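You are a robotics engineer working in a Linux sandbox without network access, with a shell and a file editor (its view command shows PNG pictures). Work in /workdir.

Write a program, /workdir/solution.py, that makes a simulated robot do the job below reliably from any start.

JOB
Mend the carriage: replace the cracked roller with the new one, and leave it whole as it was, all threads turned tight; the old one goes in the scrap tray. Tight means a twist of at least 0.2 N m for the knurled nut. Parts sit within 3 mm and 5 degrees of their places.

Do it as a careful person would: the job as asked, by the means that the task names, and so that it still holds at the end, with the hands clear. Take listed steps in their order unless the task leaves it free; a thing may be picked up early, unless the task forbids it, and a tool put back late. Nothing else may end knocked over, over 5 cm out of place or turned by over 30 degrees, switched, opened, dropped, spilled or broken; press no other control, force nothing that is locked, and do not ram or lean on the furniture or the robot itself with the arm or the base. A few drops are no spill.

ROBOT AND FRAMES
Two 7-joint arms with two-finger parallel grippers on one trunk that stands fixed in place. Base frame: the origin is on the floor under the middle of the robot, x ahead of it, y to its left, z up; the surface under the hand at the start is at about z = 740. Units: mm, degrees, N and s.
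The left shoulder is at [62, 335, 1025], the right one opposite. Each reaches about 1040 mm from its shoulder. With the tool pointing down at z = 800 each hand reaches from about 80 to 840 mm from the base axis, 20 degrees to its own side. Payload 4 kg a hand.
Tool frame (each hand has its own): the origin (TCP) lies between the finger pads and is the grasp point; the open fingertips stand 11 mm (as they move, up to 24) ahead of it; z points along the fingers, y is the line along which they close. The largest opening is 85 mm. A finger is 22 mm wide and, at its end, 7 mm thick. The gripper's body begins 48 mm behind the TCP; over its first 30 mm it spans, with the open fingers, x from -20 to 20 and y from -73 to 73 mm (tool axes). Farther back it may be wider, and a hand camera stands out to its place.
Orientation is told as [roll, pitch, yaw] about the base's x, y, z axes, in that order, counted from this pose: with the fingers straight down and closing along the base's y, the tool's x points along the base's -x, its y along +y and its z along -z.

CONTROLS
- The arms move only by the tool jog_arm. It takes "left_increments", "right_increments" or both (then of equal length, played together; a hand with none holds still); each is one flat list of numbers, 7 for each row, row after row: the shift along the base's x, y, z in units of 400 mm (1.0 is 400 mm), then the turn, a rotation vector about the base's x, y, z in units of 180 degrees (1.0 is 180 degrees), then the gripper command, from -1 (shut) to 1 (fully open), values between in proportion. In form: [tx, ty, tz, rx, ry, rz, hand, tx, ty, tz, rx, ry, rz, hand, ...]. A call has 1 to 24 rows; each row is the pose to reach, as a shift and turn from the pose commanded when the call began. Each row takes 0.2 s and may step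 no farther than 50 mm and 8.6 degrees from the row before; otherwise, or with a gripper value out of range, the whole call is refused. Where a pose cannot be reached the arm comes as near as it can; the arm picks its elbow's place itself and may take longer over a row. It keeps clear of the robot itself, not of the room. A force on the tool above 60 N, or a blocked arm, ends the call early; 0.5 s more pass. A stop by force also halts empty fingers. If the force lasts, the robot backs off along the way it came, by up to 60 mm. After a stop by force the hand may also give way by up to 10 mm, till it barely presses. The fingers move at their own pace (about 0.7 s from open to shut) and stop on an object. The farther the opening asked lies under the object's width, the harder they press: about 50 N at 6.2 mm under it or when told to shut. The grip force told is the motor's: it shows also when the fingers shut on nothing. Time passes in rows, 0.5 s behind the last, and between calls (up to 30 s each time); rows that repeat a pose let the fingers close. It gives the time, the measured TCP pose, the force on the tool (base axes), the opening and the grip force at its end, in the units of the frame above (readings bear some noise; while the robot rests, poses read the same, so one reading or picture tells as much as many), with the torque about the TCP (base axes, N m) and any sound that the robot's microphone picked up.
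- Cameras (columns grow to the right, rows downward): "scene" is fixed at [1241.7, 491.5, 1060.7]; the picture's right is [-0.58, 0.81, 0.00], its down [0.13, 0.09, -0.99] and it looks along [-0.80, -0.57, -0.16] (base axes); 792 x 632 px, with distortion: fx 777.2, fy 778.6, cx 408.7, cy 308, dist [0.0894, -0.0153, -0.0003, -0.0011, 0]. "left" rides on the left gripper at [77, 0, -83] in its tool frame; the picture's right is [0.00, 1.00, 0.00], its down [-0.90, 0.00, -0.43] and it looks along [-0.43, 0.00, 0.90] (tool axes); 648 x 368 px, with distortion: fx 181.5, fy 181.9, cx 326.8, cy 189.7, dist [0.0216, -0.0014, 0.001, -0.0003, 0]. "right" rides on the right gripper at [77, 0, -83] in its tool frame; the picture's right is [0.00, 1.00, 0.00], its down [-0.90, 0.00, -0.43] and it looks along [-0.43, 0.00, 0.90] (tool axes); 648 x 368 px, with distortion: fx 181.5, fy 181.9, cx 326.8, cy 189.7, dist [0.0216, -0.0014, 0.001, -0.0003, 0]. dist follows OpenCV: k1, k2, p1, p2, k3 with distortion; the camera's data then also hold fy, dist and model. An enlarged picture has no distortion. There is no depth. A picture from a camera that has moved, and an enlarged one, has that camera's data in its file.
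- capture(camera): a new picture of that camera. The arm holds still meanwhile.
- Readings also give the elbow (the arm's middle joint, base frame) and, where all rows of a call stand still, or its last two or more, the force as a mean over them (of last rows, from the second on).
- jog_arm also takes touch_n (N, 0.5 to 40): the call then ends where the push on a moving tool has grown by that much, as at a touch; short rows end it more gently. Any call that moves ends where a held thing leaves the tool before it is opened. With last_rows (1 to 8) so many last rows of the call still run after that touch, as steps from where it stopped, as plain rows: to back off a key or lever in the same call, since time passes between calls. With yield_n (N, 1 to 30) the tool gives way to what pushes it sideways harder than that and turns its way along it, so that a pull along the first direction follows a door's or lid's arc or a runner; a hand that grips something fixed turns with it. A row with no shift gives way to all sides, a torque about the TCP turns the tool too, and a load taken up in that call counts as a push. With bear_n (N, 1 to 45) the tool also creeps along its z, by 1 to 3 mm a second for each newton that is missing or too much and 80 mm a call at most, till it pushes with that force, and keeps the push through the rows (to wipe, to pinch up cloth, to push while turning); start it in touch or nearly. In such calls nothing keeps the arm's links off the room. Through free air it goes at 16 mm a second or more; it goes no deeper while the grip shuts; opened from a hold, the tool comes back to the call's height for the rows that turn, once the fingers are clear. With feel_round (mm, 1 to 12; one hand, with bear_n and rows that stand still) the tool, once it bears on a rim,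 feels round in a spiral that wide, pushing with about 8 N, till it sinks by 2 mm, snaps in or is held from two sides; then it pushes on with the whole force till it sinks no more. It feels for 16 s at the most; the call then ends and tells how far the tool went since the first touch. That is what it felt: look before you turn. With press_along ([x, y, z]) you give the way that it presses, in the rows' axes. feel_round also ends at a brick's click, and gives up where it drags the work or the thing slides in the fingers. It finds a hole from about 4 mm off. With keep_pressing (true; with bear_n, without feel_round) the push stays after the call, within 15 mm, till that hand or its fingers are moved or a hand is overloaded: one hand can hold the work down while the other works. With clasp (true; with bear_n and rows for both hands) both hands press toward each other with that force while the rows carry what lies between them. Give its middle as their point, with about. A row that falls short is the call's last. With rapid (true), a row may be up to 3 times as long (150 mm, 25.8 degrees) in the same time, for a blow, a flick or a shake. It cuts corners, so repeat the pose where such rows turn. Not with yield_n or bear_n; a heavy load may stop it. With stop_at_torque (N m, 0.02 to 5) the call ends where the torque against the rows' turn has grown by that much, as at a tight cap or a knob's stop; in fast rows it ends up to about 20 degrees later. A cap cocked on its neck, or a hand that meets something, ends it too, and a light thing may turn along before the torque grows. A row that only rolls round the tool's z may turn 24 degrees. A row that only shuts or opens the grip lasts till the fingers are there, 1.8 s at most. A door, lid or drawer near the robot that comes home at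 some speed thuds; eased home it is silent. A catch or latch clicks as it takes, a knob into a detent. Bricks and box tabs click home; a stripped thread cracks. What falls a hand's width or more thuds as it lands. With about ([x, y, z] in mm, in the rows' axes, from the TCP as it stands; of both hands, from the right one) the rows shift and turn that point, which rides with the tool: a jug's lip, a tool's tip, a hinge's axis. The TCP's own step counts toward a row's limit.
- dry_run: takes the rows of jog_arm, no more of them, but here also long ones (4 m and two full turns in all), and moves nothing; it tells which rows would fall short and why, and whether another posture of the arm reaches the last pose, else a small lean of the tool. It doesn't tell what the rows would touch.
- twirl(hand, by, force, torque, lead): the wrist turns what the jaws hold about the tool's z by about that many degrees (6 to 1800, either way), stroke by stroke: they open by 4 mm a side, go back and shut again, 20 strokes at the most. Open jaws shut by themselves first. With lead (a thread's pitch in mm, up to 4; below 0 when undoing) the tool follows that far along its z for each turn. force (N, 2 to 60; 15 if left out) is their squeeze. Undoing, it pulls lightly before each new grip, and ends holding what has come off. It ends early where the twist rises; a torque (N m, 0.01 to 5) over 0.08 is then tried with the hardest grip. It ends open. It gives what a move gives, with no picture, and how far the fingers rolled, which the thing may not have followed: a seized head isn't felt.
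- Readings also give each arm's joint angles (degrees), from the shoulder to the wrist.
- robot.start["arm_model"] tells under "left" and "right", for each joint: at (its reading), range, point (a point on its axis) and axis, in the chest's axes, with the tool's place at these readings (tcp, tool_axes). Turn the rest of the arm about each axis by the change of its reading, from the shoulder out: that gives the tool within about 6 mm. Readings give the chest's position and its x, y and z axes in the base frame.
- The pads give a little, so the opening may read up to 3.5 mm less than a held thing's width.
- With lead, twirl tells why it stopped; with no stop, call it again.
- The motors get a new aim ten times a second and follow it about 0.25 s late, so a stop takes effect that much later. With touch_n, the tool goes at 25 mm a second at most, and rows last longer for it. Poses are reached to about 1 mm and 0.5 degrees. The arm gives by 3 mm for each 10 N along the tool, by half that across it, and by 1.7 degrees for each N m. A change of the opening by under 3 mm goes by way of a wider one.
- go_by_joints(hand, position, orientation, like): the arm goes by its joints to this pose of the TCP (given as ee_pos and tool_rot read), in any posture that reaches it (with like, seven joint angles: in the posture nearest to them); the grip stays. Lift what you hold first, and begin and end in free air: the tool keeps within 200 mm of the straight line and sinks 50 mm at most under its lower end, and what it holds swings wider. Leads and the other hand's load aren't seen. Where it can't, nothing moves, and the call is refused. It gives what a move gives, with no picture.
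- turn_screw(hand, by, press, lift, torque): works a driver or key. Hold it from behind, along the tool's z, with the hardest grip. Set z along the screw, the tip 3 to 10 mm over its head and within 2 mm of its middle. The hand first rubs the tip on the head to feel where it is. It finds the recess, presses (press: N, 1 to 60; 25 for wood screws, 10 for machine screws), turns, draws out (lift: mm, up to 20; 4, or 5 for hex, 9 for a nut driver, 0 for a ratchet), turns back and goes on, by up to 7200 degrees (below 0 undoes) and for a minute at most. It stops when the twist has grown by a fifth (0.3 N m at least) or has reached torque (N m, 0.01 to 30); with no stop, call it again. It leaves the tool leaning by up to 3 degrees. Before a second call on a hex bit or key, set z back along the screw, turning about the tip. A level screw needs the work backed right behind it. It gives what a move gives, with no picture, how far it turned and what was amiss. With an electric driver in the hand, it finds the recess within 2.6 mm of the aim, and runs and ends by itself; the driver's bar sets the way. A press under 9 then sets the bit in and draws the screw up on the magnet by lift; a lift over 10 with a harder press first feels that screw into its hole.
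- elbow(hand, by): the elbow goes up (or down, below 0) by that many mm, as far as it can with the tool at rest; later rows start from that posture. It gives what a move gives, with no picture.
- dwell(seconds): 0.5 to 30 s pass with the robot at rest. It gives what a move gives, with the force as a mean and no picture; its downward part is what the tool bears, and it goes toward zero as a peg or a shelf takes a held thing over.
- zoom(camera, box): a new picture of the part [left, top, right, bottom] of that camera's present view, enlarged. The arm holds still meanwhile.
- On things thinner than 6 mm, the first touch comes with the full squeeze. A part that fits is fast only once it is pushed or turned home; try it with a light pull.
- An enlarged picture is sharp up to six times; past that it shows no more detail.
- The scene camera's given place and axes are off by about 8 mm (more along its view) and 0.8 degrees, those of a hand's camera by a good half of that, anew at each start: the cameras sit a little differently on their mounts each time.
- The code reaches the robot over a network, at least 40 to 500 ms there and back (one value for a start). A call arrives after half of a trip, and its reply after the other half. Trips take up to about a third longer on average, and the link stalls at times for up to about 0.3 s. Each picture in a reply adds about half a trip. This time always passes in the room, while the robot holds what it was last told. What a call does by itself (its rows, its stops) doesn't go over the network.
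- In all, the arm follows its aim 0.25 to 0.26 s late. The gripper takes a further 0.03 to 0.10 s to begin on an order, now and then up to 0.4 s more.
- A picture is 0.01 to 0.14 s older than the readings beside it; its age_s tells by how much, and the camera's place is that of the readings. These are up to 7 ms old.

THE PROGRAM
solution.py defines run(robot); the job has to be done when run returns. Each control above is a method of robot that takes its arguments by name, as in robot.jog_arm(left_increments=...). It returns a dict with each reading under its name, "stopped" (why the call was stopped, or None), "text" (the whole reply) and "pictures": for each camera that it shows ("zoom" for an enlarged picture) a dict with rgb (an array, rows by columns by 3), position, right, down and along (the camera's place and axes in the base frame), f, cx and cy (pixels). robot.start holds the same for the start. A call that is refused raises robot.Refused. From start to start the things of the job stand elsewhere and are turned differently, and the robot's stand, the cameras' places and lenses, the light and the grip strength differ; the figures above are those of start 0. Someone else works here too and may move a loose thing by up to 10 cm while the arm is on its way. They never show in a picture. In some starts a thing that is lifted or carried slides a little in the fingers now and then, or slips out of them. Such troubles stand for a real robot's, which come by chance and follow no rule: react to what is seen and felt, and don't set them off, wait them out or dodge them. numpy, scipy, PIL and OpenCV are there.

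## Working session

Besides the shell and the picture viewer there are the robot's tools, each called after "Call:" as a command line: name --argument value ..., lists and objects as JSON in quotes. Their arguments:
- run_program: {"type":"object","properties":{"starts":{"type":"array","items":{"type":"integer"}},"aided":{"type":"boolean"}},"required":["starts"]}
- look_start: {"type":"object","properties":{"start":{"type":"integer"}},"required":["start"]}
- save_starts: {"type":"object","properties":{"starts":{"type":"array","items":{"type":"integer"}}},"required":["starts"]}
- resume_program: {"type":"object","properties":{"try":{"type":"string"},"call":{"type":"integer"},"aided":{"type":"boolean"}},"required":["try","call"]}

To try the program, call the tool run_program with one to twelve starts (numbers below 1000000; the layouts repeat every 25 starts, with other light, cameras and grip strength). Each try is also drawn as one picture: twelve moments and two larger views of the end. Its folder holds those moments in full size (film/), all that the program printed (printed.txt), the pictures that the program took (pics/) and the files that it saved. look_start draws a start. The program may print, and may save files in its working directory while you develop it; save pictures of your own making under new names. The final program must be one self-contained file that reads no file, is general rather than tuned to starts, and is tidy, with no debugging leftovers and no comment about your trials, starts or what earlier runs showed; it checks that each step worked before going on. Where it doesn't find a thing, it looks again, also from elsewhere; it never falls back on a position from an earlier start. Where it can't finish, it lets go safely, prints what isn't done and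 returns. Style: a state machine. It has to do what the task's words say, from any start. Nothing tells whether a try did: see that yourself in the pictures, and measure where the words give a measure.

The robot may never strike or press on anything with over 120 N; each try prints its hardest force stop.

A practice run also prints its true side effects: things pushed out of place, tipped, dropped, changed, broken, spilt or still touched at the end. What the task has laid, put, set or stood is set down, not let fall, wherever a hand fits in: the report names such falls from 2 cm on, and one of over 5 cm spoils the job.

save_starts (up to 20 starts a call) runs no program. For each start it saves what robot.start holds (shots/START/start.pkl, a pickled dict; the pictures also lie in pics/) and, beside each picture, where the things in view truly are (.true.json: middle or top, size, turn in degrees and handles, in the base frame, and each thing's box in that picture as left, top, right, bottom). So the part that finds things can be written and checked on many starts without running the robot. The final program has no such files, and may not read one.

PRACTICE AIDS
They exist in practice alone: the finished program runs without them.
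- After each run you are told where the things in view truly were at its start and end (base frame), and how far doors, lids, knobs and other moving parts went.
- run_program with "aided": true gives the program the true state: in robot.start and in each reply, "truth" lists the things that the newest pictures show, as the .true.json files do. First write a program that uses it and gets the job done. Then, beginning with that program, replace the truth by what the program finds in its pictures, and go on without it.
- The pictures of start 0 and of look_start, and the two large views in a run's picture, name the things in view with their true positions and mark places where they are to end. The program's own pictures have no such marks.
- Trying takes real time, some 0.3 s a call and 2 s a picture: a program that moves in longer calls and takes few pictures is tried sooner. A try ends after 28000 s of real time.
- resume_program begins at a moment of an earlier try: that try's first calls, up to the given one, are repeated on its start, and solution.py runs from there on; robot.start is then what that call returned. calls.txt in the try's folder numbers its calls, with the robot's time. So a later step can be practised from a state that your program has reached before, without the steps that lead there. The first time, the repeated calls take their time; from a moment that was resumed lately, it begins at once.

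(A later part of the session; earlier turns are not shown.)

```bash
cd /workdir && cat src/50_job.py; cat dev/logger.py
```

```text
# --------------------------------------------------------------------- job

TRAVEL_HEIGHT = 162.0          # TCP over the table: a held part clears the carriage
SURVEY_HEIGHT = 310.0          # the hand clears everything on the table
HOVER = 45.0
STROKE_YAWS = (-300.0, 0.0)
SURVEY_STATIONS = (((430, -30, -90), (640, -210, -90), (580, -20, -90)),
                   ((380, -200, -170), (620, -120, -10), (480, 110, -60)))
MOST_SETBACKS = 6              # for one step of the plan


class Place(Enum):
    SEAT = "in the carriage"
    POST = "loose on its stud or pin"
    TABLE = "on the table"
    TRAY = "in the scrap tray"
    HAND = "in the hand"
    UNKNOWN = "not found"


class State(Enum):
    SURVEY = auto()
    CALIBRATE = auto()
    INVENTORY = auto()
    CHOOSE = auto()
    SEARCH = auto()
    GRASP = auto()
    UNSCREW = auto()
    LIFT = auto()
    PARK = auto()
    SCRAP = auto()
    OFFER = auto()
    PUSH_HOME = auto()
    SCREW = auto()
    CHECK_SEAT = auto()
    INSPECT = auto()
    RECOVER = auto()
    GIVE_UP = auto()
    END = auto()


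@dataclass(eq=False)
class Part:
    kind: Kind
    seat: np.ndarray = None     # its pose when built in
    pose: np.ndarray = None     # where it was last known to be
    place: Place = Place.UNKNOWN

    @property
    def body(self):
        return transform(self.pose, self.kind.body)


class Repair:
    """The state machine. Each state is the method of its name and returns the next."""

    def __init__(self, robot):
        self.hand, self.idle_hand = Hand(robot, "right"), Hand(robot, "left")
        self.carriage = None
        self.table = TableMap(TABLE_Z)
        self.views = []
        self.tray = Part(TRAY)
        self.parts = []
        self.plan = []          # (part, the place it has to get to), in order
        self.held = None        # the held part's pose in the tool's frame
        self.setbacks = 0

    def run(self):
        state = State.SURVEY
        while state is not State.END:
            try:
                state = getattr(self, state.name.lower())()
            except (Setback, self.hand.robot.Refused) as trouble:
                print(f"{state.name.lower()}: {trouble}")
                self.setbacks += 1
                if state is State.GIVE_UP:
                    break
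                state = State.RECOVER if self.setbacks <= MOST_SETBACKS else State.GIVE_UP

    @property
    def part(self):
        return self.plan[0][0]

    @property
    def goal(self):
        return self.plan[0][1]

    # Finding things

    def survey(self):
        idle = self.idle_hand
        aside = make_pose(idle.shoulder + [340, 85, 95], idle.aim[:3, :3])
        idle.move(at_height(idle.aim, aside[2, 3]), aside)
        self.look_round()
        self.carriage = find_carriage(self.views)
        if self.carriage is None:
            raise Setback("the carriage is not in view")
        return State.CALIBRATE

    def calibrate(self):
        """View the caps from all round, for the studs' places and the camera's own."""
        caps = transform(self.carriage, [(x, 0, CAP.seat_z) + CAP.middle for x in (-STUD_X, STUD_X)])
        whole = np.vstack([caps, transform(self.carriage, oblong(130, 88, 17, COLLAR.seat_z))])
        views = []
        for yaw, tilt, height in ((-100, 0, 250), (-10, 0, 170), (-100, 0, 170),
                                  (-170, 20, 170), (-280, 0, 170), (-190, 0, 170)):
            station = make_pose(self.carriage[:3, 3] + UP * height, tool_axes(yaw, tilt))
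            self.hand.move(self.hand.leaned_into_reach(station), rest=3)
            views.append(self.hand.look(whole, margin=5))
        sightings = [(view, cap, pixel) for view in views for cap in (0, 1)
                     if (pixel := cap_pixel(view, caps[cap])) is not None]
        if len(sightings) < 9:
            raise Setback("the caps do not show from all round")
        self.hand.correction, caps = calibrate(sightings, caps)
        for view in views + self.views:
            view.pose = view.stated @ self.hand.correction
        self.carriage = make_pose(caps.mean(0) - UP * CAP.seat_z - CAP.middle,
                                  turn(UP, bearing(caps[1] - caps[0])))
        self.table = TableMap(self.carriage[2, 3])
        brown = [sum(view.colour_share(OLD_ROLLER, self.seat(OLD_ROLLER, *corner)) for view in views)
                 for corner in CORNERS]
        if max(brown) < 1.5 * sorted(brown)[-2]:
            raise Setback("no roller stands out as the cracked one")
        self.make_plan(CORNERS[np.argmax(brown)])
        return State.INVENTORY

    def seat(self, kind, x=0.0, y=0.0):
        return self.carriage @ make_pose((x, y, kind.seat_z))

    def make_plan(self, corner):
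        def built_in(kind, *at):
            return Part(kind, self.seat(kind, *at), self.seat(kind, *at), Place.SEAT)

        above = [built_in(kind, x) for kind in (CAP, NUT) for x in (-STUD_X, STUD_X)]
        above += [built_in(CLAMP), built_in(COVER), built_in(COLLAR, *corner)]
        old, new = built_in(OLD_ROLLER, *corner), Part(NEW_ROLLER, self.seat(NEW_ROLLER, *corner))
        self.parts = [self.tray, *above, old, new]
        self.plan = [(part, Place.TABLE) for part in above] + [(old, Place.TRAY)]
        self.plan += [(part, Place.SEAT) for part in (new, *above[::-1])]

    def inventory(self):
        self.map_table()
        for part in self.parts:
            if part.place is Place.UNKNOWN:
                raise Setback(f"the {part.kind.name} is not in view")
        return State.CHOOSE

    def look_round(self):
        """Take whole views from high up; after repeated setbacks, from more places."""
        z = self.table.z + SURVEY_HEIGHT
        self.hand.move(self.hand.leaned_into_reach(at_height(self.hand.aim, z)))
        self.views = []
        for x, y, yaw in SURVEY_STATIONS[0] + SURVEY_STATIONS[1] * (self.setbacks > 1):
            self.hand.move(self.hand.leaned_into_reach(make_pose((x, y, z), tool_axes(yaw))), rest=1)
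            self.views.append(self.look_past_load())

    def look_past_load(self, points=None, margin=12.0):
        view = self.hand.look(points, margin)
        if self.held is not None:
            view.hide(transform(view.tool @ self.held, self.part.kind.body), 4)
        return view

    def blocks(self, without=None):
        """Everything whose place is known, as convex blocks."""
        return [transform(self.carriage, block) for block in frame_blocks()] + [
            part.body for part in self.parts
            if part is not without and part.place not in (Place.HAND, Place.UNKNOWN)]

    def map_table(self):
        """From the survey views: where the table is bare, and where the loose things are."""
        seeds = transform(self.carriage, along_loop(oblong(290, 180, 70, 0), 6)[0])
        self.table.bare = np.any([self.table.seen_bare(view, seeds) for view in self.views], axis=0)
        for part in self.parts:
            if part.place is Place.TABLE and self.table.bare[self.table.footprint(part.body)].mean() > 0.1:
                part.place = Place.UNKNOWN
        for part in self.parts:
            if part.place is Place.UNKNOWN:
                self.find_on_table(part)
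        self.table.explain(self.blocks())

    def find_on_table(self, part):
        kind = part.kind
        known = np.any([self.table.footprint(block) for block in self.blocks(self.tray)], axis=0)
        for guess in likely_poses(self.views, kind, self.table.taken_places(known)):
            body = transform(guess, kind.body)
            stations = [view for view in self.views if view.shows(body).mean() > 0.8]
            stations.sort(key=lambda view: apart(view.pose, guess))
            for station in stations[:2]:
                self.hand.move(station.tool, rest=2)
                view = self.look_past_load(body, margin=25)
                if self.recognise(part, view, guess, (8, 8, 0), Place.TABLE):
                    return

    def recognise(self, part, view, guess, shifts, place, least_match=0.65):
        """Fit the upright part near the guess and, if it is there, note that."""
        kind = part.kind
        pose, match = fit_pose(view, kind, guess, (*shifts, 0, 0, min(kind.symmetry / 2, 13)))
        if match < least_match or view.colour_share(kind, pose) < 0.5:
            return False
        part.pose, part.place = pose, place
        return True

    def confirm(self, part, place):
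        """Make sure by a close look that a loose part lies where it is thought to."""
        if not self.recognise(part, self.look_past_load(part.body), part.pose, (9, 9, 0), place):
            part.place = Place.UNKNOWN
            raise Setback(f"the {part.kind.name} is not where it was")

    def find_on_post(self, part):
        """Look whether the part is on its stud or pin, and how high."""
        travel = self.post_top(part) - part.seat[2, 3]
        guess = shifted(part.seat, UP * (travel / 2 - 2))
        ends = [transform(shifted(part.seat, UP * rise), part.kind.body) for rise in (0, travel)]
        view = self.hand.look(np.vstack(ends), margin=5)
        return self.recognise(part, view, guess, (0.6, 0.6, travel / 2), Place.POST, 0.45)

    def post_top(self, part):
        return self.table.z + (STUD_TOP if part.kind.seat_z >= COVER.seat_z else PIN_TOP)

    def search(self):
        part = self.part
        if part.place is Place.UNKNOWN and part.pose is not None and apart(part.pose, part.seat) < 20:
            self.travel(at_height(self.grip_on(part.kind, part.seat, -180), self.table.z + TRAVEL_HEIGHT))
            if self.find_on_post(part):
                return State.CHOOSE
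        self.look_round()
        return State.INVENTORY

    # Planning moves

    def choose(self):
        while self.plan and self.part.place is self.goal:
            self.plan.pop(0)
            self.setbacks = 0
        if not self.plan:
            return State.INSPECT
        if any(part.place is Place.UNKNOWN for part in self.parts):
            return State.SEARCH
        self.table.raise_heights(self.blocks(without=self.part))
        if self.part.place is not Place.HAND:
            return State.GRASP
        return {Place.TABLE: State.PARK, Place.TRAY: State.SCRAP, Place.SEAT: State.OFFER}[self.goal]

    @staticmethod
    def grip_on(kind, pose, yaw, tilt=0.0):
        """The tool's pose for a grip; tilted fingers take the part with their lower corner."""
        axes = tool_axes(yaw, tilt)
        corner = np.clip(tilt / 25, -1, 1)
        rise = kind.tip_z + (11 - 8 * abs(corner)) * np.sin(np.radians(abs(tilt))) / 2
        return make_pose(pose[:3, 3] + UP * rise - axes @ (-8 * corner, 0, tip_ahead(kind.width)), axes)

    def best_pose(self, poses, opening):
        """Of these tool poses, one that is clear of things, in easy reach and upright."""
        points = hand_points(opening)
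        rated = []
        for pose in poses:
            slack = min(self.hand.slack(pose), self.hand.slack(shifted(pose, UP * HOVER)))
            if slack < 0 or not STROKE_YAWS[0] <= tool_yaw(pose) <= STROKE_YAWS[1] + 5:
                continue
            room = self.table.clearance(transform(pose, points))
            if room > 0:
                rated.append((180 - lean(pose) + 0.01 * abs(tool_yaw(pose) - tool_yaw(self.hand.aim))
                              - 0.4 * min(slack, 25) + 60 / min(room, 15), pose))
        rated.sort(key=lambda entry: entry[0])
        return next((pose for _, pose in rated[:12]
                     if self.hand.can_reach(shifted(pose, UP * HOVER), pose)), None)

    def best_grip(self, part, opening):
        kind = part.kind
        yaws = bearing(part.pose[:3, 0]) + np.arange(0, 360, 180 if kind.is_long else 10)
        tilts = (0,) if kind is NUT and part.place is not Place.TABLE else (
            0, 4, -4, 10, -10, 18, -18, 26, 34, 42, 50, 58)
        grip = self.best_pose([self.grip_on(kind, part.pose, yaw, tilt)
                               for yaw in yaws for tilt in tilts], opening)
        if grip is None:
            raise Setback(f"the hand cannot get at the {kind.name}")
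        return grip

    def best_delivery(self, target, spins=None):
        """The tool's pose that brings the held part to the target, or None."""
        kind = self.part.kind
        if spins is None:
            spins = (0,) if kind.is_long else range(0, 360, 10)
        poses = [target @ make_pose(0, turn(UP, spin)) @ np.linalg.inv(self.held) for spin in spins]
        return self.best_pose(poses, kind.width + 12)

    def travel(self, goal, opening=None):
        """Go up, across at a height that clears everything, and down to the goal."""
        hand = self.hand
        points = hand_points(max(hand.opening, opening or 0))
        for height in np.linspace(TRAVEL_HEIGHT, SURVEY_HEIGHT, 4):
            z = self.table.z + height
            start, end = (hand.leaned_into_reach(at_height(pose, max(z, pose[2, 3])))
                          for pose in (hand.aim, goal))
            if all(self.table.clearance(transform(row, points)) > 4
                   for row in poses_between(start, end, 30)):
                break
        hand.move(start, end, goal, rest=2, opening=opening)

    def rise(self):
        """Draw the hand straight up from whatever it is at."""
        z = max(self.hand.aim[2, 3], min(self.hand.aim[2, 3] + HOVER, self.table.z + TRAVEL_HEIGHT))
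        self.hand.move(at_height(self.hand.aim, z), step=12, rest=2)

    # Taking parts

    def grasp(self):
        hand, part, kind = self.hand, self.part, self.part.kind
        opening = kind.width + (16 if part.place is Place.TABLE else 12)
        grip = self.best_grip(part, opening)
        self.travel(shifted(grip, UP * HOVER), opening)
        if part.place is Place.TABLE:
            before = part.pose
            self.confirm(part, Place.TABLE)
            if kind.is_long:
                grip = part.pose @ np.linalg.inv(before) @ grip
            else:
                grip = shifted(grip, part.pose[:3, 3] - before[:3, 3])
        hand.settle(shifted(grip, UP * (kind.height + 4)), within=0.8)
        if hand.move(grip, step=4, touch_n=6) and hand.pose[2, 3] > grip[2, 3] + 2.5:
            if part.place is Place.TABLE:
                part.place = Place.UNKNOWN
            raise Setback(f"the fingers met something on their way to the {kind.name}")
        if kind is NUT and part.place is not Place.TABLE:
            return State.SCREW if self.goal is Place.SEAT else State.UNSCREW
        stays_on_post = part.place is Place.POST and self.goal is Place.SEAT
        self.take_hold()
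        return State.PUSH_HOME if stays_on_post else State.LIFT

    def close_on_part(self, squeeze):
        kind = self.part.kind
        self.hand.set_fingers(kind.width - squeeze)
        if not self.hand.holds(kind.width):
            self.hand.move(self.hand.aim, rest=2)
        if not self.hand.holds(kind.width):
            self.part.place = Place.UNKNOWN
            self.hand.set_fingers(self.hand.opening + 14)
            raise Setback(f"the fingers did not close on the {kind.name}")

    def take_hold(self):
        """Grip firmly. The pads centre the part and square it up."""
        part, kind = self.part, self.part.kind
        self.close_on_part(squeeze=7)
        held = np.linalg.inv(self.hand.pose) @ part.pose
        up = held[:3, 2] * [1, 0, 1]
        along = held[:3, 0] * [1, not kind.is_long, 1]
        axes = Rotation.align_vectors([up, along], [UP, (1, 0, 0)], [np.inf, 1])[0].as_matrix()
        self.held = make_pose(transform(held, kind.middle) * [1, 0, 1] - axes @ kind.middle, axes)
        part.place = Place.HAND

    def let_go(self, place):
        self.check_grip()
        self.part.pose, self.part.place, self.held = self.hand.pose @ self.held, place, None
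        self.hand.set_fingers(self.part.kind.width + 12)

    def check_grip(self):
        if not self.hand.holds(self.part.kind.width):
            raise Setback(f"the {self.part.kind.name} has left the fingers")

    def regrip_nut(self, yaw):
        """Open, swing the wrist to this yaw and take the nut again, on the stud's axis."""
        hand = self.hand
        hand.set_fingers(NUT.width + 9)
        hand.roll(yaw - tool_yaw(hand.aim))
        hand.move(self.grip_on(NUT, self.part.pose, yaw))
        self.close_on_part(squeeze=5)

    def unscrew(self):
        hand, nut = self.hand, self.part
        first, last = STROKE_YAWS
        advance = THREAD_PITCH * (last - first) / 360
        for _ in range(14):
            self.regrip_nut(first)
            hand.roll(last - first, advance)
            nut.pose, nut.place = shifted(nut.pose, UP * advance), Place.POST
            if nut.pose[2, 3] < nut.seat[2, 3] + 6:
                continue
            self.take_hold()
            if not hand.move(shifted(hand.aim, UP * 7), step=2, touch_n=7):
                return State.LIFT
            self.held, nut.place = None, Place.POST
        hand.set_fingers(NUT.width + 12)
        nut.place = Place.UNKNOWN
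        raise Setback("the nut does not come off")

    def lift(self):
        hand, part = self.hand, self.part
        start = hand.aim
        on_post = apart(part.pose, part.seat) < 5
        rise = self.post_top(part) + 5 - (start @ self.held)[2, 3] if on_post else 15
        if hand.move(shifted(start, UP * rise), step=5, touch_n=25):
            hand.move(start, step=4, touch_n=10)
            self.let_go(Place.UNKNOWN)
            raise Setback(f"the {part.kind.name} sticks")
        self.check_grip()
        return State.CHOOSE

    # Setting parts down

    def free_spots(self):
        """Poses on the table with room for the held part and the fingers, best first."""
        table, kind = self.table, self.part.kind
        room = table.room(0)
        if kind.is_long:
            ends = [table.points + self.carriage[:3, 0] * x for x in (-28, 0, 28)]
            room = np.min([sample(room, table.cells(end)) for end in ends], axis=0)
        spare = room - np.ptp(kind.body[:, 1]) / 2 - 20
        stretch = np.linalg.norm((table.points - self.hand.shoulder)[..., :2], axis=2)
        usable = (spare > 0) & (stretch > 330) & (stretch < self.hand.length - 55)
        merit = np.minimum(spare, 25) - 0.1 * np.linalg.norm(table.points - self.part.seat[:3, 3], axis=2)
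        while usable.any():
            spot = table.points[usable][merit[usable].argmax()]
            usable &= np.linalg.norm(table.points - spot, axis=2) > 40
            yield make_pose(spot, self.carriage[:3, :3])

    def park(self):
        for spot in self.free_spots():
            tool = self.best_delivery(spot)
            if tool is not None:
                self.set_down(tool, Place.TABLE)
                return State.CHOOSE
        raise Setback(f"there is no room to put the {self.part.kind.name} down")

    def set_down(self, tool, place):
        """Lower the held part till it stands, let go and look at it."""
        hand, part = self.hand, self.part
        target = tool @ self.held
        self.travel(shifted(tool, UP * 36))
        self.measure_slide()
        touched = hand.move(shifted(tool, -UP * 6), step=3, touch_n=4)
        self.check_grip()
        if not touched or hand.pose[2, 3] > tool[2, 3] + 9:
            self.rise()
            self.look_round()
            self.map_table()
            raise Setback(f"the {part.kind.name} found no footing")
        self.let_go(place)
        part.pose = target
        self.rise()
        self.confirm(part, place)

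    def scrap(self):
        tray = self.tray
        self.table.raise_heights(self.blocks(without=tray))
        for _ in range(2):
            target = shifted(tray.pose, UP * TRAY_FLOOR)
            across = -bearing(np.linalg.inv(self.held)[:3, 1])
            tool = self.best_delivery(target, spins=(across, across + 180))
            if tool is None:
                raise Setback("the hand cannot get into the scrap tray")
            if apart(self.hand.aim, tool) > 20:
                self.travel(at_height(tool, self.table.z + TRAVEL_HEIGHT + 30))
                self.confirm(tray, Place.TABLE)
        self.set_down(tool, Place.TRAY)
        return State.CHOOSE

    # Building parts in

    def measure_slide(self):
        """Look at the held part, since it may have slid along the fingers."""
        kind = self.part.kind
        self.check_grip()
        view = self.hand.look(transform(self.hand.pose @ self.held, kind.body), margin=8)
        spin = 0 if kind.is_long else kind.symmetry / 2
        pose, match = fit_pose(view, kind, view.tool @ self.held, (0, 0.8, 10, 0, 0, spin),
                               view.tool[:3, :3])
        if match > 0.5:
            self.held = shifted(self.held, UP * ((np.linalg.inv(view.tool) @ pose)[2, 3] - self.held[2, 3]))

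    def offer(self):
        """Bring the held part exactly over its stud or pin."""
        part = self.part
        tool = self.best_delivery(part.seat)
        if tool is None and part.kind.is_long:
            tool = self.best_delivery(part.seat, spins=(180,))
        if tool is None or 180 - lean(tool) > (2 if part.kind is NUT else 12):
            self.setbacks += 1
            return State.PARK if self.setbacks <= MOST_SETBACKS else State.GIVE_UP
        over = shifted(tool, UP * (self.post_top(part) - part.seat[2, 3]))
        self.travel(shifted(over, UP * 16))
        self.measure_slide()
        self.hand.settle(shifted(over, UP * (self.post_top(part) + 4 - (over @ self.held)[2, 3])))
        return State.PUSH_HOME

    def push_home(self):
        """Slide the held part down its post; where it catches, ease it sideways."""
        hand, part, kind = self.hand, self.part, self.part.kind
        stands_off = 10 if kind is NUT else 1.5
        force = 14 if kind is CAP else 7
        for _ in range(5):
            gap = (hand.aim @ self.held)[2, 3] - part.seat[2, 3]
            hand.move(shifted(hand.aim, -UP * (gap + 6)), step=3, touch_n=force)
            self.check_grip()
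            foot = (hand.pose @ self.held)[2, 3]
            if foot < part.seat[2, 3] + stands_off:
                self.let_go(Place.POST)
                part.pose = at_height(part.seat, foot)
                return State.SCREW if kind is NUT else State.CHECK_SEAT
            hand.feel(on_rim=foot > self.post_top(part) - 3)
        raise Setback(f"the {kind.name} does not go on")

    def screw(self):
        hand, nut = self.hand, self.part
        last, first = STROKE_YAWS
        for _ in range(12):
            self.regrip_nut(first)
            advance = min(THREAD_PITCH * (first - last) / 360, nut.pose[2, 3] - nut.seat[2, 3])
            snug = hand.roll(last - first, -advance - 0.5, stop_at_torque=0.15)
            if not snug:
                nut.pose = shifted(nut.pose, -UP * advance)
                continue
            hand.set_fingers(NUT.width + 9)
            hand.move(self.grip_on(NUT, nut.pose, np.clip(tool_yaw(hand.aim), -160, -40)))
            if hand.tighten():
                return State.CHECK_SEAT
        hand.set_fingers(NUT.width + 12)
        nut.place = Place.UNKNOWN
        raise Setback("the nut does not get tight")

    def check_seat(self):
        part = self.part
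        self.rise()
        if not self.find_on_post(part):
            part.place = Place.UNKNOWN
            raise Setback(f"the {part.kind.name} does not show in its place")
        if part.pose[2, 3] > part.seat[2, 3] + 2.2:
            raise Setback(f"the {part.kind.name} sits too high")
        part.pose, part.place = part.seat, Place.SEAT
        return State.CHOOSE

    # Ending, and getting over setbacks

    def withdraw(self):
        self.rise()
        self.hand.move(self.hand.leaned_into_reach(at_height(self.hand.aim, self.table.z + SURVEY_HEIGHT)))

    def inspect(self):
        self.withdraw()
        print("The carriage is mended; the cracked roller is in the scrap tray.")
        return State.END

    def recover(self):
        if not self.parts:
            return State.SURVEY
        self.hand.move(self.hand.aim, rest=2)
        if self.held is not None and not self.hand.holds(self.part.kind.width):
            self.part.pose, self.part.place = self.hand.pose @ self.held, Place.UNKNOWN
            self.held = None
            self.hand.set_fingers(self.part.kind.width + 12)
        self.rise()
        return State.CHOOSE

    def give_up(self):
        if not self.parts:
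            print("Not done: the carriage was not made out, and nothing was touched.")
        for part, goal in self.plan:
            print(f"Not done: the {part.kind.name} is {part.place.value}, to be put {goal.value}.")
        if self.held is not None:
            self.recover()
        if self.held is not None:
            self.park()
        self.withdraw()
        return State.END


def run(robot):
    Repair(robot).run()


# ---- development logger
import builtins as _b, pickle as _pk, traceback as _tb
_LOG = open('log.txt', 'w'); _REC = []; _JOB = []; _TRUTH = [[]]; _NP = [0]
np.set_printoptions(suppress=True, linewidth=200, precision=1)
_NAME = {'cover': 'carriage cover', 'new roller': 'roller'}
def _log(*a): _b.print(*a, file=_LOG, flush=True)
def print(*a):
    _log('PRINT', *a); _b.print(*[str(x)[:110] for x in a])
def _near(kind, p):
    c = [t for t in _TRUTH[0] if t['name'] == _NAME.get(kind.name, kind.name)]
    return min(c, key=lambda t: np.linalg.norm(t.get('centre', t.get('top')) - p)) if c else None
class _Proxy:
    def __init__(s, r): s.r = r; s.start = r.start; s.Refused = r.Refused; s.keep('start', {}, r.start)
    def keep(s, name, k, r):
        q = dict(r); q['pictures'] = {c: {a: b for a, b in p.items() if a != 'rgb'} for c, p in r.get('pictures', {}).items()}
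        _REC.append((name, k, q)); _TRUTH[0] = r.get('truth', _TRUTH[0])
    def __getattr__(s, name):
        def call(**k):
            r = getattr(s.r, name)(**k); s.keep(name, k, r); n = len(_REC) - 1
            o = {a: b for a, b in k.items() if 'increments' not in a}
            if 'right_ee_pos' in r:
                x = [l[:130] for l in r['text'].split('\n') if not l.startswith(('left', 'right_', 'chest', 'clock', 'right joints'))]
                h = ''; j = _JOB[0] if _JOB else None
                if j and j.held is not None and j.plan:
                    T = make_pose(r['right_ee_pos'], Rotation.from_euler('xyz', r['right_tool_rot'], degrees=True).as_matrix() @ tool_axes(0))
                    m = transform(T @ j.held, j.part.kind.middle); t = _near(j.part.kind, m)
                    if t: h = f"HELD {(t['centre'] - m) @ T[:3, :3]} tilt {t['tilt']}"
                _log(f'  #{n}', name[:5], o or '', 't', r['clock'], np.array(r['right_ee_pos']), np.array(r['right_tool_rot']), 'F', np.array(r['right_wrist_force']), 'w', r['right_gripper_width'], r['right_grasp_force'], h, x or '')
            elif name == 'zoom': _log(f'  #{n} zoom', _NP[0], o); _NP[0] += 1
            else: _log(f'  #{n}', name, r['text'][:200])
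            return r
        return call
_fit = fit_pose
def fit_pose(view, kind, guess, span, *a, **k):
    p, q = _fit(view, kind, guess, span, *a, **k); m = transform(p, kind.middle); t = _near(kind, m)
    _log('    FIT', kind.name, m, 'yaw %.1f lean %.1f' % (bearing(p[:3, 0]), lean(p)), 'moved', m - transform(guess, kind.middle), 'q %.2f col %.2f' % (q, view.colour_share(kind, p)),
         *(('err', m - t.get('centre', t.get('top')), t['yaw'], t.get('tilt')) if t else ()))
    return p, q
def _wrap(name):
    f = getattr(Repair, name)
    def g(self):
        _log('STATE', name, *((self.part.kind.name, self.part.place.name, self.goal.name) if self.plan else ())); return f(self)
    setattr(Repair, name, g)
for _s in State:
    if _s is not State.END: _wrap(_s.name.lower())
def run(robot):
    try:
        _JOB.append(Repair(_Proxy(robot))); _JOB[0].run()
    except Exception:
        _log(_tb.format_exc()); _b.print(_tb.format_exc()[-600:])
    finally:
        _pk.dump(_REC, open('rec.pkl', 'wb'))
```

```bash
cd /workdir && cat src/20_vision.py src/30_table.py; cat dev/build.sh dev/lib.py dev/mont.py
```

```text
# ------------------------------------------------------------------ vision

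def camera_pose(picture):
    axes = np.column_stack([picture["right"], picture["down"], picture["along"]])
    return make_pose(picture["position"], Rotation.from_matrix(axes).as_matrix())


def sample(image, pixels):
    """Read an image at a table of pixel positions; zero outside it."""
    return cv2.remap(image, pixels.astype(np.float32), None, cv2.INTER_LINEAR)


def disc(radius):
    return cv2.getStructuringElement(cv2.MORPH_ELLIPSE, (2 * int(radius) + 1,) * 2)


def blobs(mask):
    """The pixel positions of each connected patch, largest first."""
    count, labels, stats, _ = cv2.connectedComponentsWithStats(mask.astype(np.uint8))
    order = sorted(range(1, count), key=lambda i: -stats[i, cv2.CC_STAT_AREA])
    return [np.argwhere(labels == i)[:, ::-1] for i in order[:60]]


class View:
    """A picture without distortion, and where it was taken from."""

    def __init__(self, picture, mount, correction):
        self.stated = camera_pose(picture)
        self.tool = self.stated @ np.linalg.inv(mount)
        self.pose = self.stated @ correction
        self.f, self.centre = picture["f"], np.array([picture["cx"], picture["cy"]])
        self.rgb = np.ascontiguousarray(picture["rgb"], np.uint8)
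        self.clear = np.zeros(self.rgb.shape[:2], np.float32)
        self.clear[3:-3, 3:-3] = 1

    def project(self, points):
        local = (np.asarray(points) - self.pose[:3, 3]) @ self.pose[:3, :3]
        return self.f * local[..., :2] / np.maximum(local[..., 2:], 1) + self.centre

    def on_level(self, pixels, z):
        """Where the rays through these pixels meet the level z."""
        flat = (np.asarray(pixels, float) - self.centre) / self.f
        rays = flat @ self.pose[:3, :2].T + self.pose[:3, 2]
        return self.pose[:3, 3] + rays * (z - self.pose[2, 3]) / np.minimum(rays[..., 2:], -1e-3)

    def scale(self, point):
        """Pixels for each mm at this point."""
        return self.f / max((point - self.pose[:3, 3]) @ self.pose[:3, 2], 1)

    def silhouette(self, points):
        hull = cv2.convexHull(np.clip(self.project(points), -2e4, 2e4).astype(np.float32))
        mask = np.zeros(self.clear.shape, np.uint8)
        return cv2.fillConvexPoly(mask, np.round(hull).astype(np.int32), 1)

    def hide(self, points, margin):
        """Disregard what lies behind this convex body, and margin pixels round it."""
        self.clear[cv2.dilate(self.silhouette(points), disc(margin)) > 0] = 0

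    def shows(self, points):
        return sample(self.clear, self.project(points)[None])[0] > 0.99

    def coloured(self, colour):
        smooth = cv2.GaussianBlur(self.rgb.astype(np.float32), (0, 0), 0.8)
        return colour(*smooth.transpose(2, 0, 1)) & (self.clear > 0)

    def edges(self, blur):
        """The colour gradient's tensor (xx, xy, yy) and the clear mask, as one image."""
        smooth = cv2.GaussianBlur(self.rgb.astype(np.float32) / 255, (0, 0), blur)
        lab = cv2.cvtColor(smooth, cv2.COLOR_RGB2Lab)
        across, down = (cv2.Sobel(lab, cv2.CV_32F, *way) * blur / 3.2 for way in ((1, 0), (0, 1)))
        return np.dstack([(across * across).sum(2), (across * down).sum(2),
                          (down * down).sum(2), self.clear]).astype(np.float32)

    def colour_share(self, kind, pose):
        """How much of what shows of a part at this pose has the part's colour."""
        area = (self.silhouette(transform(pose, kind.body)) > 0) & (self.clear > 0)
        return (self.coloured(kind.colour) & area).sum() / max(area.sum(), 1)

    def bare_table(self, seeds):
        """The smooth, table-coloured area that hangs together with the seed points."""
        pixels = np.round(self.project(seeds)[self.shows(seeds)]).astype(int)
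        if len(pixels) < 5:
            return np.zeros_like(self.clear)
        at_seeds = pixels[:, 1], pixels[:, 0]
        logs = np.log(cv2.GaussianBlur(self.rgb.astype(np.float32), (0, 0), 1.2) + 10)
        slope = np.sqrt(sum((cv2.Sobel(logs, cv2.CV_32F, *way) ** 2).mean(2)
                            for way in ((1, 0), (0, 1)))) / 8
        change = cv2.GaussianBlur(logs, (0, 0), 1) - np.median(logs[at_seeds], axis=0)
        light = change.mean(2)
        hue = np.linalg.norm(change - light[..., None], axis=2)
        smooth = slope < max(0.014, 3 * np.median(slope[at_seeds]))
        alike = smooth & (hue < 0.04) & (light > -0.45) & (light < 0.3) & (self.clear > 0)
        count, labels = cv2.connectedComponents(cv2.erode(alike.astype(np.uint8), disc(1)), None, 4)
        seeded = np.bincount(labels[at_seeds], minlength=count) > 0.05 * len(pixels)
        return cv2.dilate((seeded[labels] & (labels > 0)).astype(np.float32), disc(1))


def outline(kind, pose, view):
    """Points and directions, in the part's frame, of the edges that a view shows."""
    spacing = np.sqrt(kind.radius) / 4
    pixels = view.project(transform(pose, kind.body)).astype(np.float32)
    hull = kind.body[cv2.convexHull(pixels, returnPoints=False).ravel()]
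    points, directions = along_loop(hull, spacing)
    eye = transform(np.linalg.inv(pose), view.pose[:3, 3])
    if not kind.rims or eye[2] < kind.height + 15:
        return points, directions
    low = points[:, 2] < kind.rims[0][0, 2] - 1
    lines = [(points[low], directions[low])] + [along_loop(rim, spacing) for rim in kind.rims]
    return tuple(np.vstack(column) for column in zip(*lines))


def edge_strength(view, edges, points, directions, axes, positions):
    """For many poses, the colour step across each outline point, and if it shows."""
    places = points @ axes.transpose(0, 2, 1) + positions[:, None]
    pixels = view.project(places)
    way = view.project(places + 0.1 * directions @ axes.transpose(0, 2, 1)) - pixels
    u, v = np.moveaxis(way / (np.linalg.norm(way, axis=-1, keepdims=True) + 1e-9), -1, 0)
    xx, xy, yy, shows = np.moveaxis(sample(edges, pixels), -1, 0)
    across = np.maximum(xx * v * v - 2 * xy * u * v + yy * u * u, 0)
    along = np.maximum(xx + yy - across, 0)
    return np.maximum(np.sqrt(across) - np.sqrt(along), 0) * shows, shows


def fit_pose(view, kind, guess, span, frame=np.eye(3)):
    """Lay a part's outline on the picture's edges.

    span bounds the search round the guess: shifts along the frame's three axes,
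    tilts about its x and y, and the spin about the part's own axis. Returns the
    pose and the share of the outline that lies on an edge.
    """
    random = np.random.default_rng(0)
    span = np.array(span, float)
    middle = transform(guess, kind.middle)
    scale = view.scale(middle)
    unit = np.array([1, 1, 1, *np.degrees([1.5, 1.5, 1]) / kind.radius])

    def poses(trials):
        tilt = Rotation.from_rotvec(trials[:, 3:5] @ frame.T[:2], degrees=True).as_matrix()
        axes = tilt @ guess[:3, :3] @ turn(UP, trials[:, 5:])
        return axes, middle + trials[:, :3] @ frame.T - axes @ kind.middle

    pose = guess
    trials = np.vstack([np.zeros(6), random.uniform(-span, span, (3000, 6))])
    for blur in (1.0, 0.5, 0.2):
        edges = view.edges(max(blur * scale, 0.9))
        lines = outline(kind, pose, view)
        for spread in (1.0, 0.5, 0.3, 0.15):
            strength, _ = edge_strength(view, edges, *lines, *poses(trials))
            best = trials[np.argsort(-np.sqrt(strength).sum(1))[:25]]
            first, second, third = best[random.integers(len(best), size=(3, 300))]
            bred = first + (second - third) * random.uniform(0, 1, (300, 1))
            noise = random.normal(size=bred.shape) * np.minimum(unit * blur * spread, span)
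            trials = np.vstack([best, np.clip(bred + noise, -span, span)])
        axes, positions = poses(best[:1])
        pose = make_pose(positions[0], axes[0])
    strength, shows = edge_strength(view, edges, *lines, axes, positions)
    return pose, (strength > 2).sum() / max(shows.sum(), 0.4 * shows.size)


def likely_poses(views, kind, places, count=4):
    """Where, among these places on the table, the views best show an upright part."""
    yaws = np.arange(0, 180, 7.5) if kind.is_long else [0]
    scores = np.zeros((len(yaws), len(places)))
    face = kind.body[::len(kind.body) // 16] * [0.7, 0.7, 0] + 0.8 * kind.height * UP
    for view in views:
        edges = view.edges(1.2)
        tinted = view.coloured(kind.colour).astype(np.float32)
        for score, yaw in zip(scores, yaws):
            axes = turn(UP, yaw)
            tint = sample(tinted, view.project(places[:, None] + face @ axes.T)).mean(1)
            hopeful = np.flatnonzero(tint > 0.3)[:30000]
            if not len(hopeful):
                continue
            loops = kind.rims or (circle(kind.radius, kind.height / 2),)
            for loop in loops:
                lines = along_loop(loop, np.ptp(loop[:, 0]) / 4)
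                strength, _ = edge_strength(view, edges, *lines, axes[None], places[hopeful])
                evidence = np.log1p(np.minimum(strength, 8)).mean(1)
                score[hopeful] += tint[hopeful] * evidence / len(loops)
    found = []
    while len(found) < count and scores.max(initial=0) > 0:
        yaw, place = np.unravel_index(scores.argmax(), scores.shape)
        found.append(make_pose(places[place], turn(UP, yaws[yaw])))
        scores[:, np.linalg.norm(places - places[place], axis=1) < kind.radius] = 0
    return found


def find_carriage(views):
    """The carriage's rough pose: two red caps on a blue clamp, alike in all views."""
    def support(colour, points):
        return sum(sample(cv2.dilate(view.coloured(colour).astype(np.float32), disc(5)),
                          view.project(points)[None])[0] for view in views)

    pairs = []
    for view in views:
        spots = [view.on_level(patch.mean(0), TABLE_Z + CAP.seat_z + CAP.height / 2)
                 for patch in blobs(view.coloured(is_red)) if len(patch) > 15]
        pairs += [(a, b) for a, b in combinations(spots, 2)
                  if abs(np.linalg.norm(a - b) - 2 * STUD_X) < 8]
    if not pairs:
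        return None
    first, second = np.array(pairs).transpose(1, 0, 2)
    middles = (first + second) / 2 * [1, 1, 0] + TABLE_Z * UP
    votes = np.array([support(is_red, first), support(is_red, second),
                      support(is_blue, middles + NUT.seat_z * UP)])
    best = np.argmax(votes.sum(0) + votes.min(0))
    if votes[:, best].min() < 1.5:
        return None
    return make_pose(middles[best], turn(UP, wrapped(bearing(first[best] - second[best]), 180)))


def cap_pixel(view, place):
    """Where the middle of the cap expected near this place shows, or None."""
    scale, expected = view.scale(place), view.project(place)
    red = cv2.morphologyEx(view.coloured(is_red).astype(np.uint8), cv2.MORPH_OPEN, disc(3 * scale))
    spots = [patch.mean(0) for patch in blobs(red) if len(patch) > 130 * scale ** 2]
    spot = min(spots, key=lambda pixel: np.linalg.norm(pixel - expected), default=None)
    if spot is None or np.linalg.norm(spot - expected) > 25 * scale:
        return None
    guess = make_pose(view.on_level(spot, place[2]) - CAP.middle)
    pose, match = fit_pose(view, CAP, guess, (3, 3, 12, 0, 0, 0), view.pose[:3, :3])
    return view.project(transform(pose, CAP.middle)) if match > 0.7 else None


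def calibrate(sightings, caps):
    """Solve for the camera's mounting error and the places of the two caps.

    sightings holds (view, which cap, pixel). The caps' height is the least
    certain figure, so the nominal one is kept if the pictures agree with it.
    """
    def unpack(x):
        return make_pose(x[:3], turn(x[3:6], 1)), caps + np.c_[x[6:10].reshape(2, 2), [x[10]] * 2]

    def misfits(x, height_weight):
        correction, places = unpack(x)
        errors = [x[:3] / 50, x[3:6] / 5, [x[10] * height_weight]]
        for view, cap, pixel in sightings:
            view.pose = view.stated @ correction
            errors.append((view.project(places[cap]) - pixel) / view.scale(places[cap]))
        return np.concatenate(errors)

    fit = least_squares(misfits, np.zeros(11), args=(0,), loss="soft_l1", f_scale=0.2)
    if abs(fit.x[10]) < 4:
        fit = least_squares(misfits, fit.x, args=(2,), loss="soft_l1", f_scale=0.2)
    if np.percentile(np.abs(fit.fun[7:]), 80) > 0.4:
        raise Setback("the views of the caps do not agree")
    return unpack(fit.x)


# --------------------------------------------------------------- table map

def hand_points(opening):
    """Points on the gripper, its camera and the wrist, in the tool's frame."""
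    camera = np.array(list(product((45, 100), (-24, 24), (-62, -160))), float)
    connector = np.array(list(product((-60, -30), (-25, 25), (-85, -130))), float)
    edges = [np.linspace(a, b, 5) for block in hand_blocks(opening) + [camera, connector]
             for a, b in combinations(block, 2)]
    wrist = [circle(radius, z)[::7] for radius, z in ((40, -82), (48, -140), (48, -220))]
    return np.unique(np.round(np.vstack(edges + wrist) / 2) * 2, axis=0)


def frame_blocks():
    """The carriage's fixed parts and its rollers and collars, as convex blocks."""
    blocks = [oblong(204, 34, 2, 22), oblong(124, 74, 8, 28)]
    for x in (-STUD_X, STUD_X):
        blocks += [circle(7, COVER.seat_z, x), circle(4, STUD_TOP, x)]
    for x, y in CORNERS:
        blocks += [circle(17, COLLAR.seat_z, x, y), circle(10, COVER.seat_z, x, y),
                   circle(4, PIN_TOP, x, y)]
    return blocks


class TableMap:
    """Where the table is bare, and how high things stand on the rest of it."""

    CELL = 2.0
    ORIGIN = np.array([100.0, -600.0])
    SHAPE = (550, 500)

    def __init__(self, z):
        self.z = z
        rows, columns = np.indices(self.SHAPE)
        flat = np.dstack([columns, rows]) * self.CELL + self.ORIGIN
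        self.points = np.dstack([flat, np.full(self.SHAPE, z)])
        self.bare = np.zeros(self.SHAPE, bool)
        self.heights = np.zeros(self.SHAPE)
        self.room_by_level = {}

    def cells(self, points):
        return (np.asarray(points)[..., :2] - self.ORIGIN) / self.CELL

    def depth(self, mask):
        """For each cell, how far it lies inside the mask."""
        return cv2.distanceTransform(mask.astype(np.uint8), cv2.DIST_L2, 5) * self.CELL

    def footprint(self, points, margin=0.0):
        hull = cv2.convexHull(np.round(self.cells(points)).astype(np.int32))
        mask = cv2.fillConvexPoly(np.zeros(self.SHAPE, np.uint8), hull, 1)
        return cv2.dilate(mask, disc(margin / self.CELL)) > 0

    def seen_bare(self, view, seeds):
        return sample(view.bare_table(seeds), view.project(self.points)) > 0.5

    def taken_places(self, known):
        """Places on the table where something other than the known things may lie."""
        depth = (self.depth(~self.bare) * ~known)[::2, ::2]
        return self.points[::2, ::2][(depth > 0) & (depth < 80)]

    def explain(self, blocks):
        """Known things account for the patches, with their shadows, that they cover."""
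        for block in blocks:
            self.bare |= self.footprint(block, margin=18)

    def raise_heights(self, blocks):
        """Known things get their heights; unknown ones are taken to rise steeply."""
        depth = self.depth(~self.bare)
        self.heights = np.where(depth > 6, np.minimum(15 + 2 * depth, 270), 0)
        for block in blocks:
            top = block[:, 2].max() - self.z
            self.heights = np.maximum(self.heights, self.footprint(block) * top)
        self.room_by_level = {}

    def room(self, height):
        """For each cell, the distance to the nearest thing that is higher than this."""
        if height not in self.room_by_level:
            self.room_by_level[height] = self.depth(self.heights <= height + 0.5)
        return self.room_by_level[height]

    def clearance(self, points):
        """The least level distance from these points to anything as high as they are."""
        heights = np.clip(points[:, 2] - self.z, 0, 280)
        levels = np.where(heights < 130, heights // 2 * 2, heights // 10 * 10)
        columns, rows = np.clip(np.round(self.cells(points)).astype(int),
                                0, np.subtract(self.SHAPE[::-1], 1)).T
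        return min(self.room(level)[rows[levels == level], columns[levels == level]].min()
                   for level in np.unique(levels))


cd /workdir; cat src/[0-9]*.py > solution.py; [ "$1" = final ] || cat dev/logger.py >> solution.py; python3 -m py_compile solution.py; date
import glob,pickle,sys,time
for f in sorted(glob.glob('/workdir/src/[0-9]*.py')): exec(compile(open(f).read(),f,'exec'))
KINDS={'knurled nut':NUT,'belt clamp':CLAMP,'carriage cover':COVER,'brass collar':COLLAR,'cracked roller':OLD_ROLLER,'thread cap':CAP,'roller':NEW_ROLLER,'scrap tray':TRAY}
def corr(s):
    x=pickle.load(open('/workdir/dev/calib.pkl','rb'))[s];return make_pose(x[:3],turn(x[3:6],1))
def draw(v,kind,pose,txt=''):
    im=(v.rgb*(.6+.4*v.clear[...,None])).astype('u1');im[v.clear==0,2]+=40
    if pose is not None:
        for u in v.project(transform(pose,outline(kind,pose,v)[0])): cv2.circle(im,tuple(np.round(np.clip(u,-999,999)).astype(int)),1,(0,255,0),-1)
    cv2.putText(im,txt,(3,18),0,.65,(255,0,255),2);return im
def mont(ims,cols=4,w=480):
    ims=[cv2.resize(i,(w,int(w*ims[0].shape[0]/ims[0].shape[1])),interpolation=cv2.INTER_AREA) for i in ims]
    while len(ims)%cols: ims.append(ims[0]*0)
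    cv2.imwrite('/tmp/a.png',np.vstack([np.hstack(ims[k:k+cols]) for k in range(0,len(ims),cols)])[...,::-1])
np.set_printoptions(suppress=True,linewidth=200,precision=2)
import sys
from PIL import Image, ImageDraw
# mont.py cols width files...
cols=int(sys.argv[1]);w=int(sys.argv[2]);fs=sys.argv[3:]
ims=[Image.open(f).convert('RGB') for f in fs]
ims=[i.resize((w,int(i.height*w/i.width)),Image.LANCZOS) for i in ims]
hs=[max(i.height for i in ims[k:k+cols]) for k in range(0,len(ims),cols)]
W=Image.new('RGB',(cols*w,sum(hs)))
for k,i in enumerate(ims):
    ImageDraw.Draw(i).text((2,2),fs[k].split('/')[-1][:-4],fill=(255,0,255))
    W.paste(i,((k%cols)*w,sum(hs[:k//cols])))
W.save('/tmp/a.png')
```

```bash
cd /workdir/runs/007_start4 && ls && grep -n "STATE offer cover" log.txt | head -2; n=$(grep -n "STATE grasp cover TABLE" log.txt | head -1 | cut -d: -f1); sed -n "$n,+48p" log.txt | cut -c1-330
```

```text
calls.txt
film
film.png
log.txt
pics
printed.txt
rec.pkl
solution.py
377:STATE offer cover HAND SEAT
400:STATE offer cover HAND SEAT
STATE grasp cover TABLE SEAT
  #270 dry_run every row is in reach
  #271 jog_a  t 600.8 [493.9 -48.1 900.7] [   0.2    0.1 -159.1] F [-0.2 -0.3  0.1] w 42.3 0.0  
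  #272 jog_a  t 604.0 [426.1 -37.8 813.9] [ -0.1  -0.2 178.9] F [-0.2  0.4 -0.2] w 42.3 0.0  
  #273 zoom 34 {'camera': 'right', 'box': [271, 116, 382, 257]}
    FIT cover [427.7 -37.5 748. ] yaw -1.0 lean 0.0 moved [ 1.1 -0.2  0. ] q 0.83 col 1.00 err [ 0.7 -0.5 -0. ] 180.0 0
  #274 jog_a  t 607.2 [427.  -37.5 788.7] [ -0.1  -0.2 178.9] F [-0.1 -1.  -0.5] w 42.3 0.1  
  #275 jog_a {'touch_n': 6} t 609.0 [426.7 -38.4 768.7] [ -0.1  -0.2 178.9] F [-0.1  0.1 -0.5] w 42.3 0.1  
  #276 jog_a  t 611.0 [426.6 -38.4 768.9] [ -0.1  -0.2 178.9] F [ 0.5 -0.2 -0.9] w 25.9 51.0  
STATE lift cover HAND SEAT
  #277 jog_a {'touch_n': 25} t 612.5 [427.4 -38.3 783.5] [ -0.1  -0.2 178.9] F [-0.4 -0.7 -1. ] w 25.9 51.0 HELD [-0.4 -0.3  0.6] tilt 0 
STATE choose cover HAND SEAT
STATE offer cover HAND SEAT
  #278 dry_run every row is in reach
  #279 jog_a  t 617.0 [ 620.2 -107.4  896.5] [ -0.1  -0.4 179.5] F [ 0.5  0.3 -0.6] w 25.9 50.7 HELD [-1.2 -0.4  0.6] tilt 0 
  #280 zoom 35 {'camera': 'right', 'box': [257, 127, 396, 292]}
    FIT cover [ 621.4 -108.   878.2] yaw -0.5 lean 0.3 moved [ 0.  -0.3  2.4] q 0.69 col 1.00 err [ 1.4 -1.   2.2] 180.0 0
  #281 jog_a  t 619.8 [ 618.8 -106.9  881.4] [ -0.1  -0.4 179.5] F [-0.2 -0.2 -2. ] w 25.9 51.2 HELD [-0.8  0.1  2.9] tilt 0 
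STATE push_home cover HAND SEAT
  #282 jog_a {'touch_n': 7} t 623.1 [ 619.2 -106.9  845.5] [  0.   -0.4 179.5] F [ 1.3 -0.7 -0.2] w 25.9 51.2 HELD [-1.2  0.1  3. ] tilt 0 
  #283 jog_a {'touch_n': 7} t 626.0 [ 619.1 -106.7  825.3] [ -0.1  -0.2 179.6] F [ 0.1  0.8 -0.1] w 25.9 51.0 HELD [-1.1  0.3  2.8] tilt 0 ["stopped in row 10 (right hand): the force on the tool changed by as much as was asked; the commanded pose now lies on the row's li"]
  #284 jog_a {'bear_n': 8, 'press_along': [0, 0, -1], 'yield_n': 2} t 628.0 [ 619.2 -106.7  825.3] [ -0.1  -0.2 179.6] F [-1.8 -0.8  6.7] w 25.9 51.1 HELD [-1.2  0.3  2.8] tilt 0 
  #285 jog_a {'touch_n': 7} t 629.5 [ 619.2 -106.7  825.3] [ -0.1  -0.2 179.6] F [ 0.3 -0.3  0.8] w 25.9 50.4 HELD [-1.2  0.3  2.8] tilt 0 ["stopped in row 3 (right hand): the force on the tool changed by as much as was asked; the commanded pose now lies on the row's lin"]
  #286 jog_a {'bear_n': 8, 'press_along': [0, 0, -1], 'yield_n': 2} t 631.6 [ 619.2 -106.7  825.3] [ -0.1  -0.2 179.6] F [-0.6  0.1  6. ] w 25.9 51.2 HELD [-1.2  0.3  2.8] tilt 0 
  #287 jog_a {'touch_n': 7} t 633.1 [ 619.1 -106.7  825.3] [ -0.1  -0.2 179.6] F [ 0.  -0.1  0.8] w 25.9 51.0 HELD [-1.1  0.3  2.8] tilt 0 ["stopped in row 3 (right hand): the force on the tool changed by as much as was asked; the commanded pose now lies on the row's lin"]
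  #288 jog_a {'bear_n': 8, 'press_along': [0, 0, -1], 'yield_n': 2} t 635.1 [ 619.2 -106.7  825.3] [ -0.1  -0.2 179.6] F [-1.1 -1.   7.2] w 25.9 50.9 HELD [-1.2  0.3  2.8] tilt 0 
  #289 jog_a {'touch_n': 7} t 636.5 [ 619.5 -107.2  825.3] [ -0.1  -0.2 179.7] F [ 0.   0.1 -0.2] w 25.9 51.2 HELD [-0.5 -0.2  2.8] tilt 0 ["stopped in row 3 (right hand): the force on the tool changed by as much as was asked; the commanded pose now lies on the row's lin"]
  #290 jog_a {'bear_n': 8, 'press_along': [0, 0, -1], 'yield_n': 2} t 638.6 [ 619.6 -107.   825.3] [ -0.1  -0.2 179.5] F [-1.4  1.2  6.3] w 25.9 51.0 HELD [-0.6  0.   2.8] tilt 0 
  #291 jog_a {'touch_n': 7} t 640.1 [ 619.6 -107.   825.3] [ -0.1  -0.2 179.5] F [-0.2 -0.4  0.7] w 25.9 50.6 HELD [-0.6  0.   2.8] tilt 0 ["stopped in row 3 (right hand): the force on the tool changed by as much as was asked; the commanded pose now lies on the row's lin"]
  #292 jog_a {'bear_n': 8, 'press_along': [0, 0, -1], 'yield_n': 2} t 642.1 [ 619.6 -107.   825.3] [  0.   -0.2 179.5] F [-1.1 -0.4  7.8] w 25.9 51.4 HELD [-0.6 -0.   2.8] tilt 0 
PRINT push_home: the cover does not go on
STATE recover cover HAND SEAT
  #293 jog_a  t 643.6 [ 619.6 -107.   825.3] [  0.   -0.2 179.6] F [-0.7  0.9  7.4] w 25.9 51.2 HELD [-0.6 -0.   2.8] tilt 0 
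  #294 jog_a  t 646.1 [ 619.3 -106.8  865.2] [  0.1  -0.6 179.5] F [ 1.5  0.6 -1.8] w 25.9 51.2 HELD [-1.2  0.2  2.7] tilt 0 
STATE choose cover HAND SEAT
STATE offer cover HAND SEAT
  #295 dry_run every row is in reach
  #296 jog_a  t 648.9 [ 617.7 -108.6  889.5] [  0.1  -0.6 179.5] F [ 0.4  0.1 -1.3] w 25.9 50.7 HELD [-0.6 -0.6  2. ] tilt 0 
  #297 zoom 36 {'camera': 'right', 'box': [256, 128, 398, 294]}
    FIT cover [ 618.9 -109.1  871.1] yaw -0.5 lean 0.4 moved [-0.  -0.3 -0. ] q 0.69 col 0.99 err [ 0.9 -1.1  3.1] 180.0 0
  #298 jog_a  t 651.5 [ 618.7 -106.7  878.4] [  0.1  -0.4 179.5] F [ 1.9 -0.1 -0.9] w 25.9 50.7 HELD [-0.7  0.3  1.9] tilt 0 
STATE push_home cover HAND SEAT
  #299 jog_a {'touch_n': 7} t 654.7 [ 619.1 -106.6  844. ] [  0.1  -0.3 179.5] F [ 4.1  0.7 -1.6] w 25.9 51.2 HELD [-1.1  0.4  2.5] tilt 0 
  #300 jog_a {'touch_n': 7} t 657.5 [ 619.3 -106.5  825.4] [  0.1  -0.2 179.7] F [1.7 0.3 0.2] w 25.9 50.9 HELD [-1.3  0.5  2.9] tilt 0 ["stopped in row 9 (right hand): the force on the tool changed by as much as was asked; the commanded pose now lies on the row's lin"]
  #301 jog_a {'bear_n': 8, 'press_along': [0, 0, -1], 'yield_n': 2} t 659.5 [ 619.4 -106.6  825.3] [ -0.1  -0.2 179.5] F [ 0.6 -1.4  6.1] w 25.9 51.0 HELD [-1.4  0.4  2.8] tilt 0 
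  #302 jog_a {'touch_n': 7} t 661.1 [ 619.4 -106.6  825.3] [ -0.1  -0.2 179.6] F [ 0.8 -0.6  1.4] w 25.9 50.6 HELD [-1.4  0.4  2.8] tilt 0 ["stopped in row 3 (right hand): the force on the tool changed by as much as was asked; the commanded pose now lies on the row's lin"]
  #303 jog_a {'bear_n': 8, 'press_along': [0, 0, -1], 'yield_n': 2} t 663.2 [ 619.4 -106.7  825.3] [ -0.1  -0.2 179.6] F [ 1.2 -0.2  5. ] w 25.9 51.1 HELD [-1.4  0.3  2.8] tilt 0 
  #304 jog_a {'touch_n': 7} t 664.6 [ 619.4 -106.6  825.4] [ -0.1  -0.1 179.6] F [0.5 0.4 0.4] w 25.9 50.6 HELD [-1.5  0.4  2.9] tilt 0 ["stopped in row 3 (right hand): the force on the tool changed by as much as was asked; the commanded pose now lies on the row's lin"]
  #305 jog_a {'bear_n': 8, 'press_along': [0, 0, -1], 'yield_n': 2} t 666.7 [ 619.4 -106.5  825.3] [  0.1  -0.1 179.6] F [-0.9 -1.   7.8] w 25.9 51.7 HELD [-1.5  0.5  2.8] tilt 0 
```

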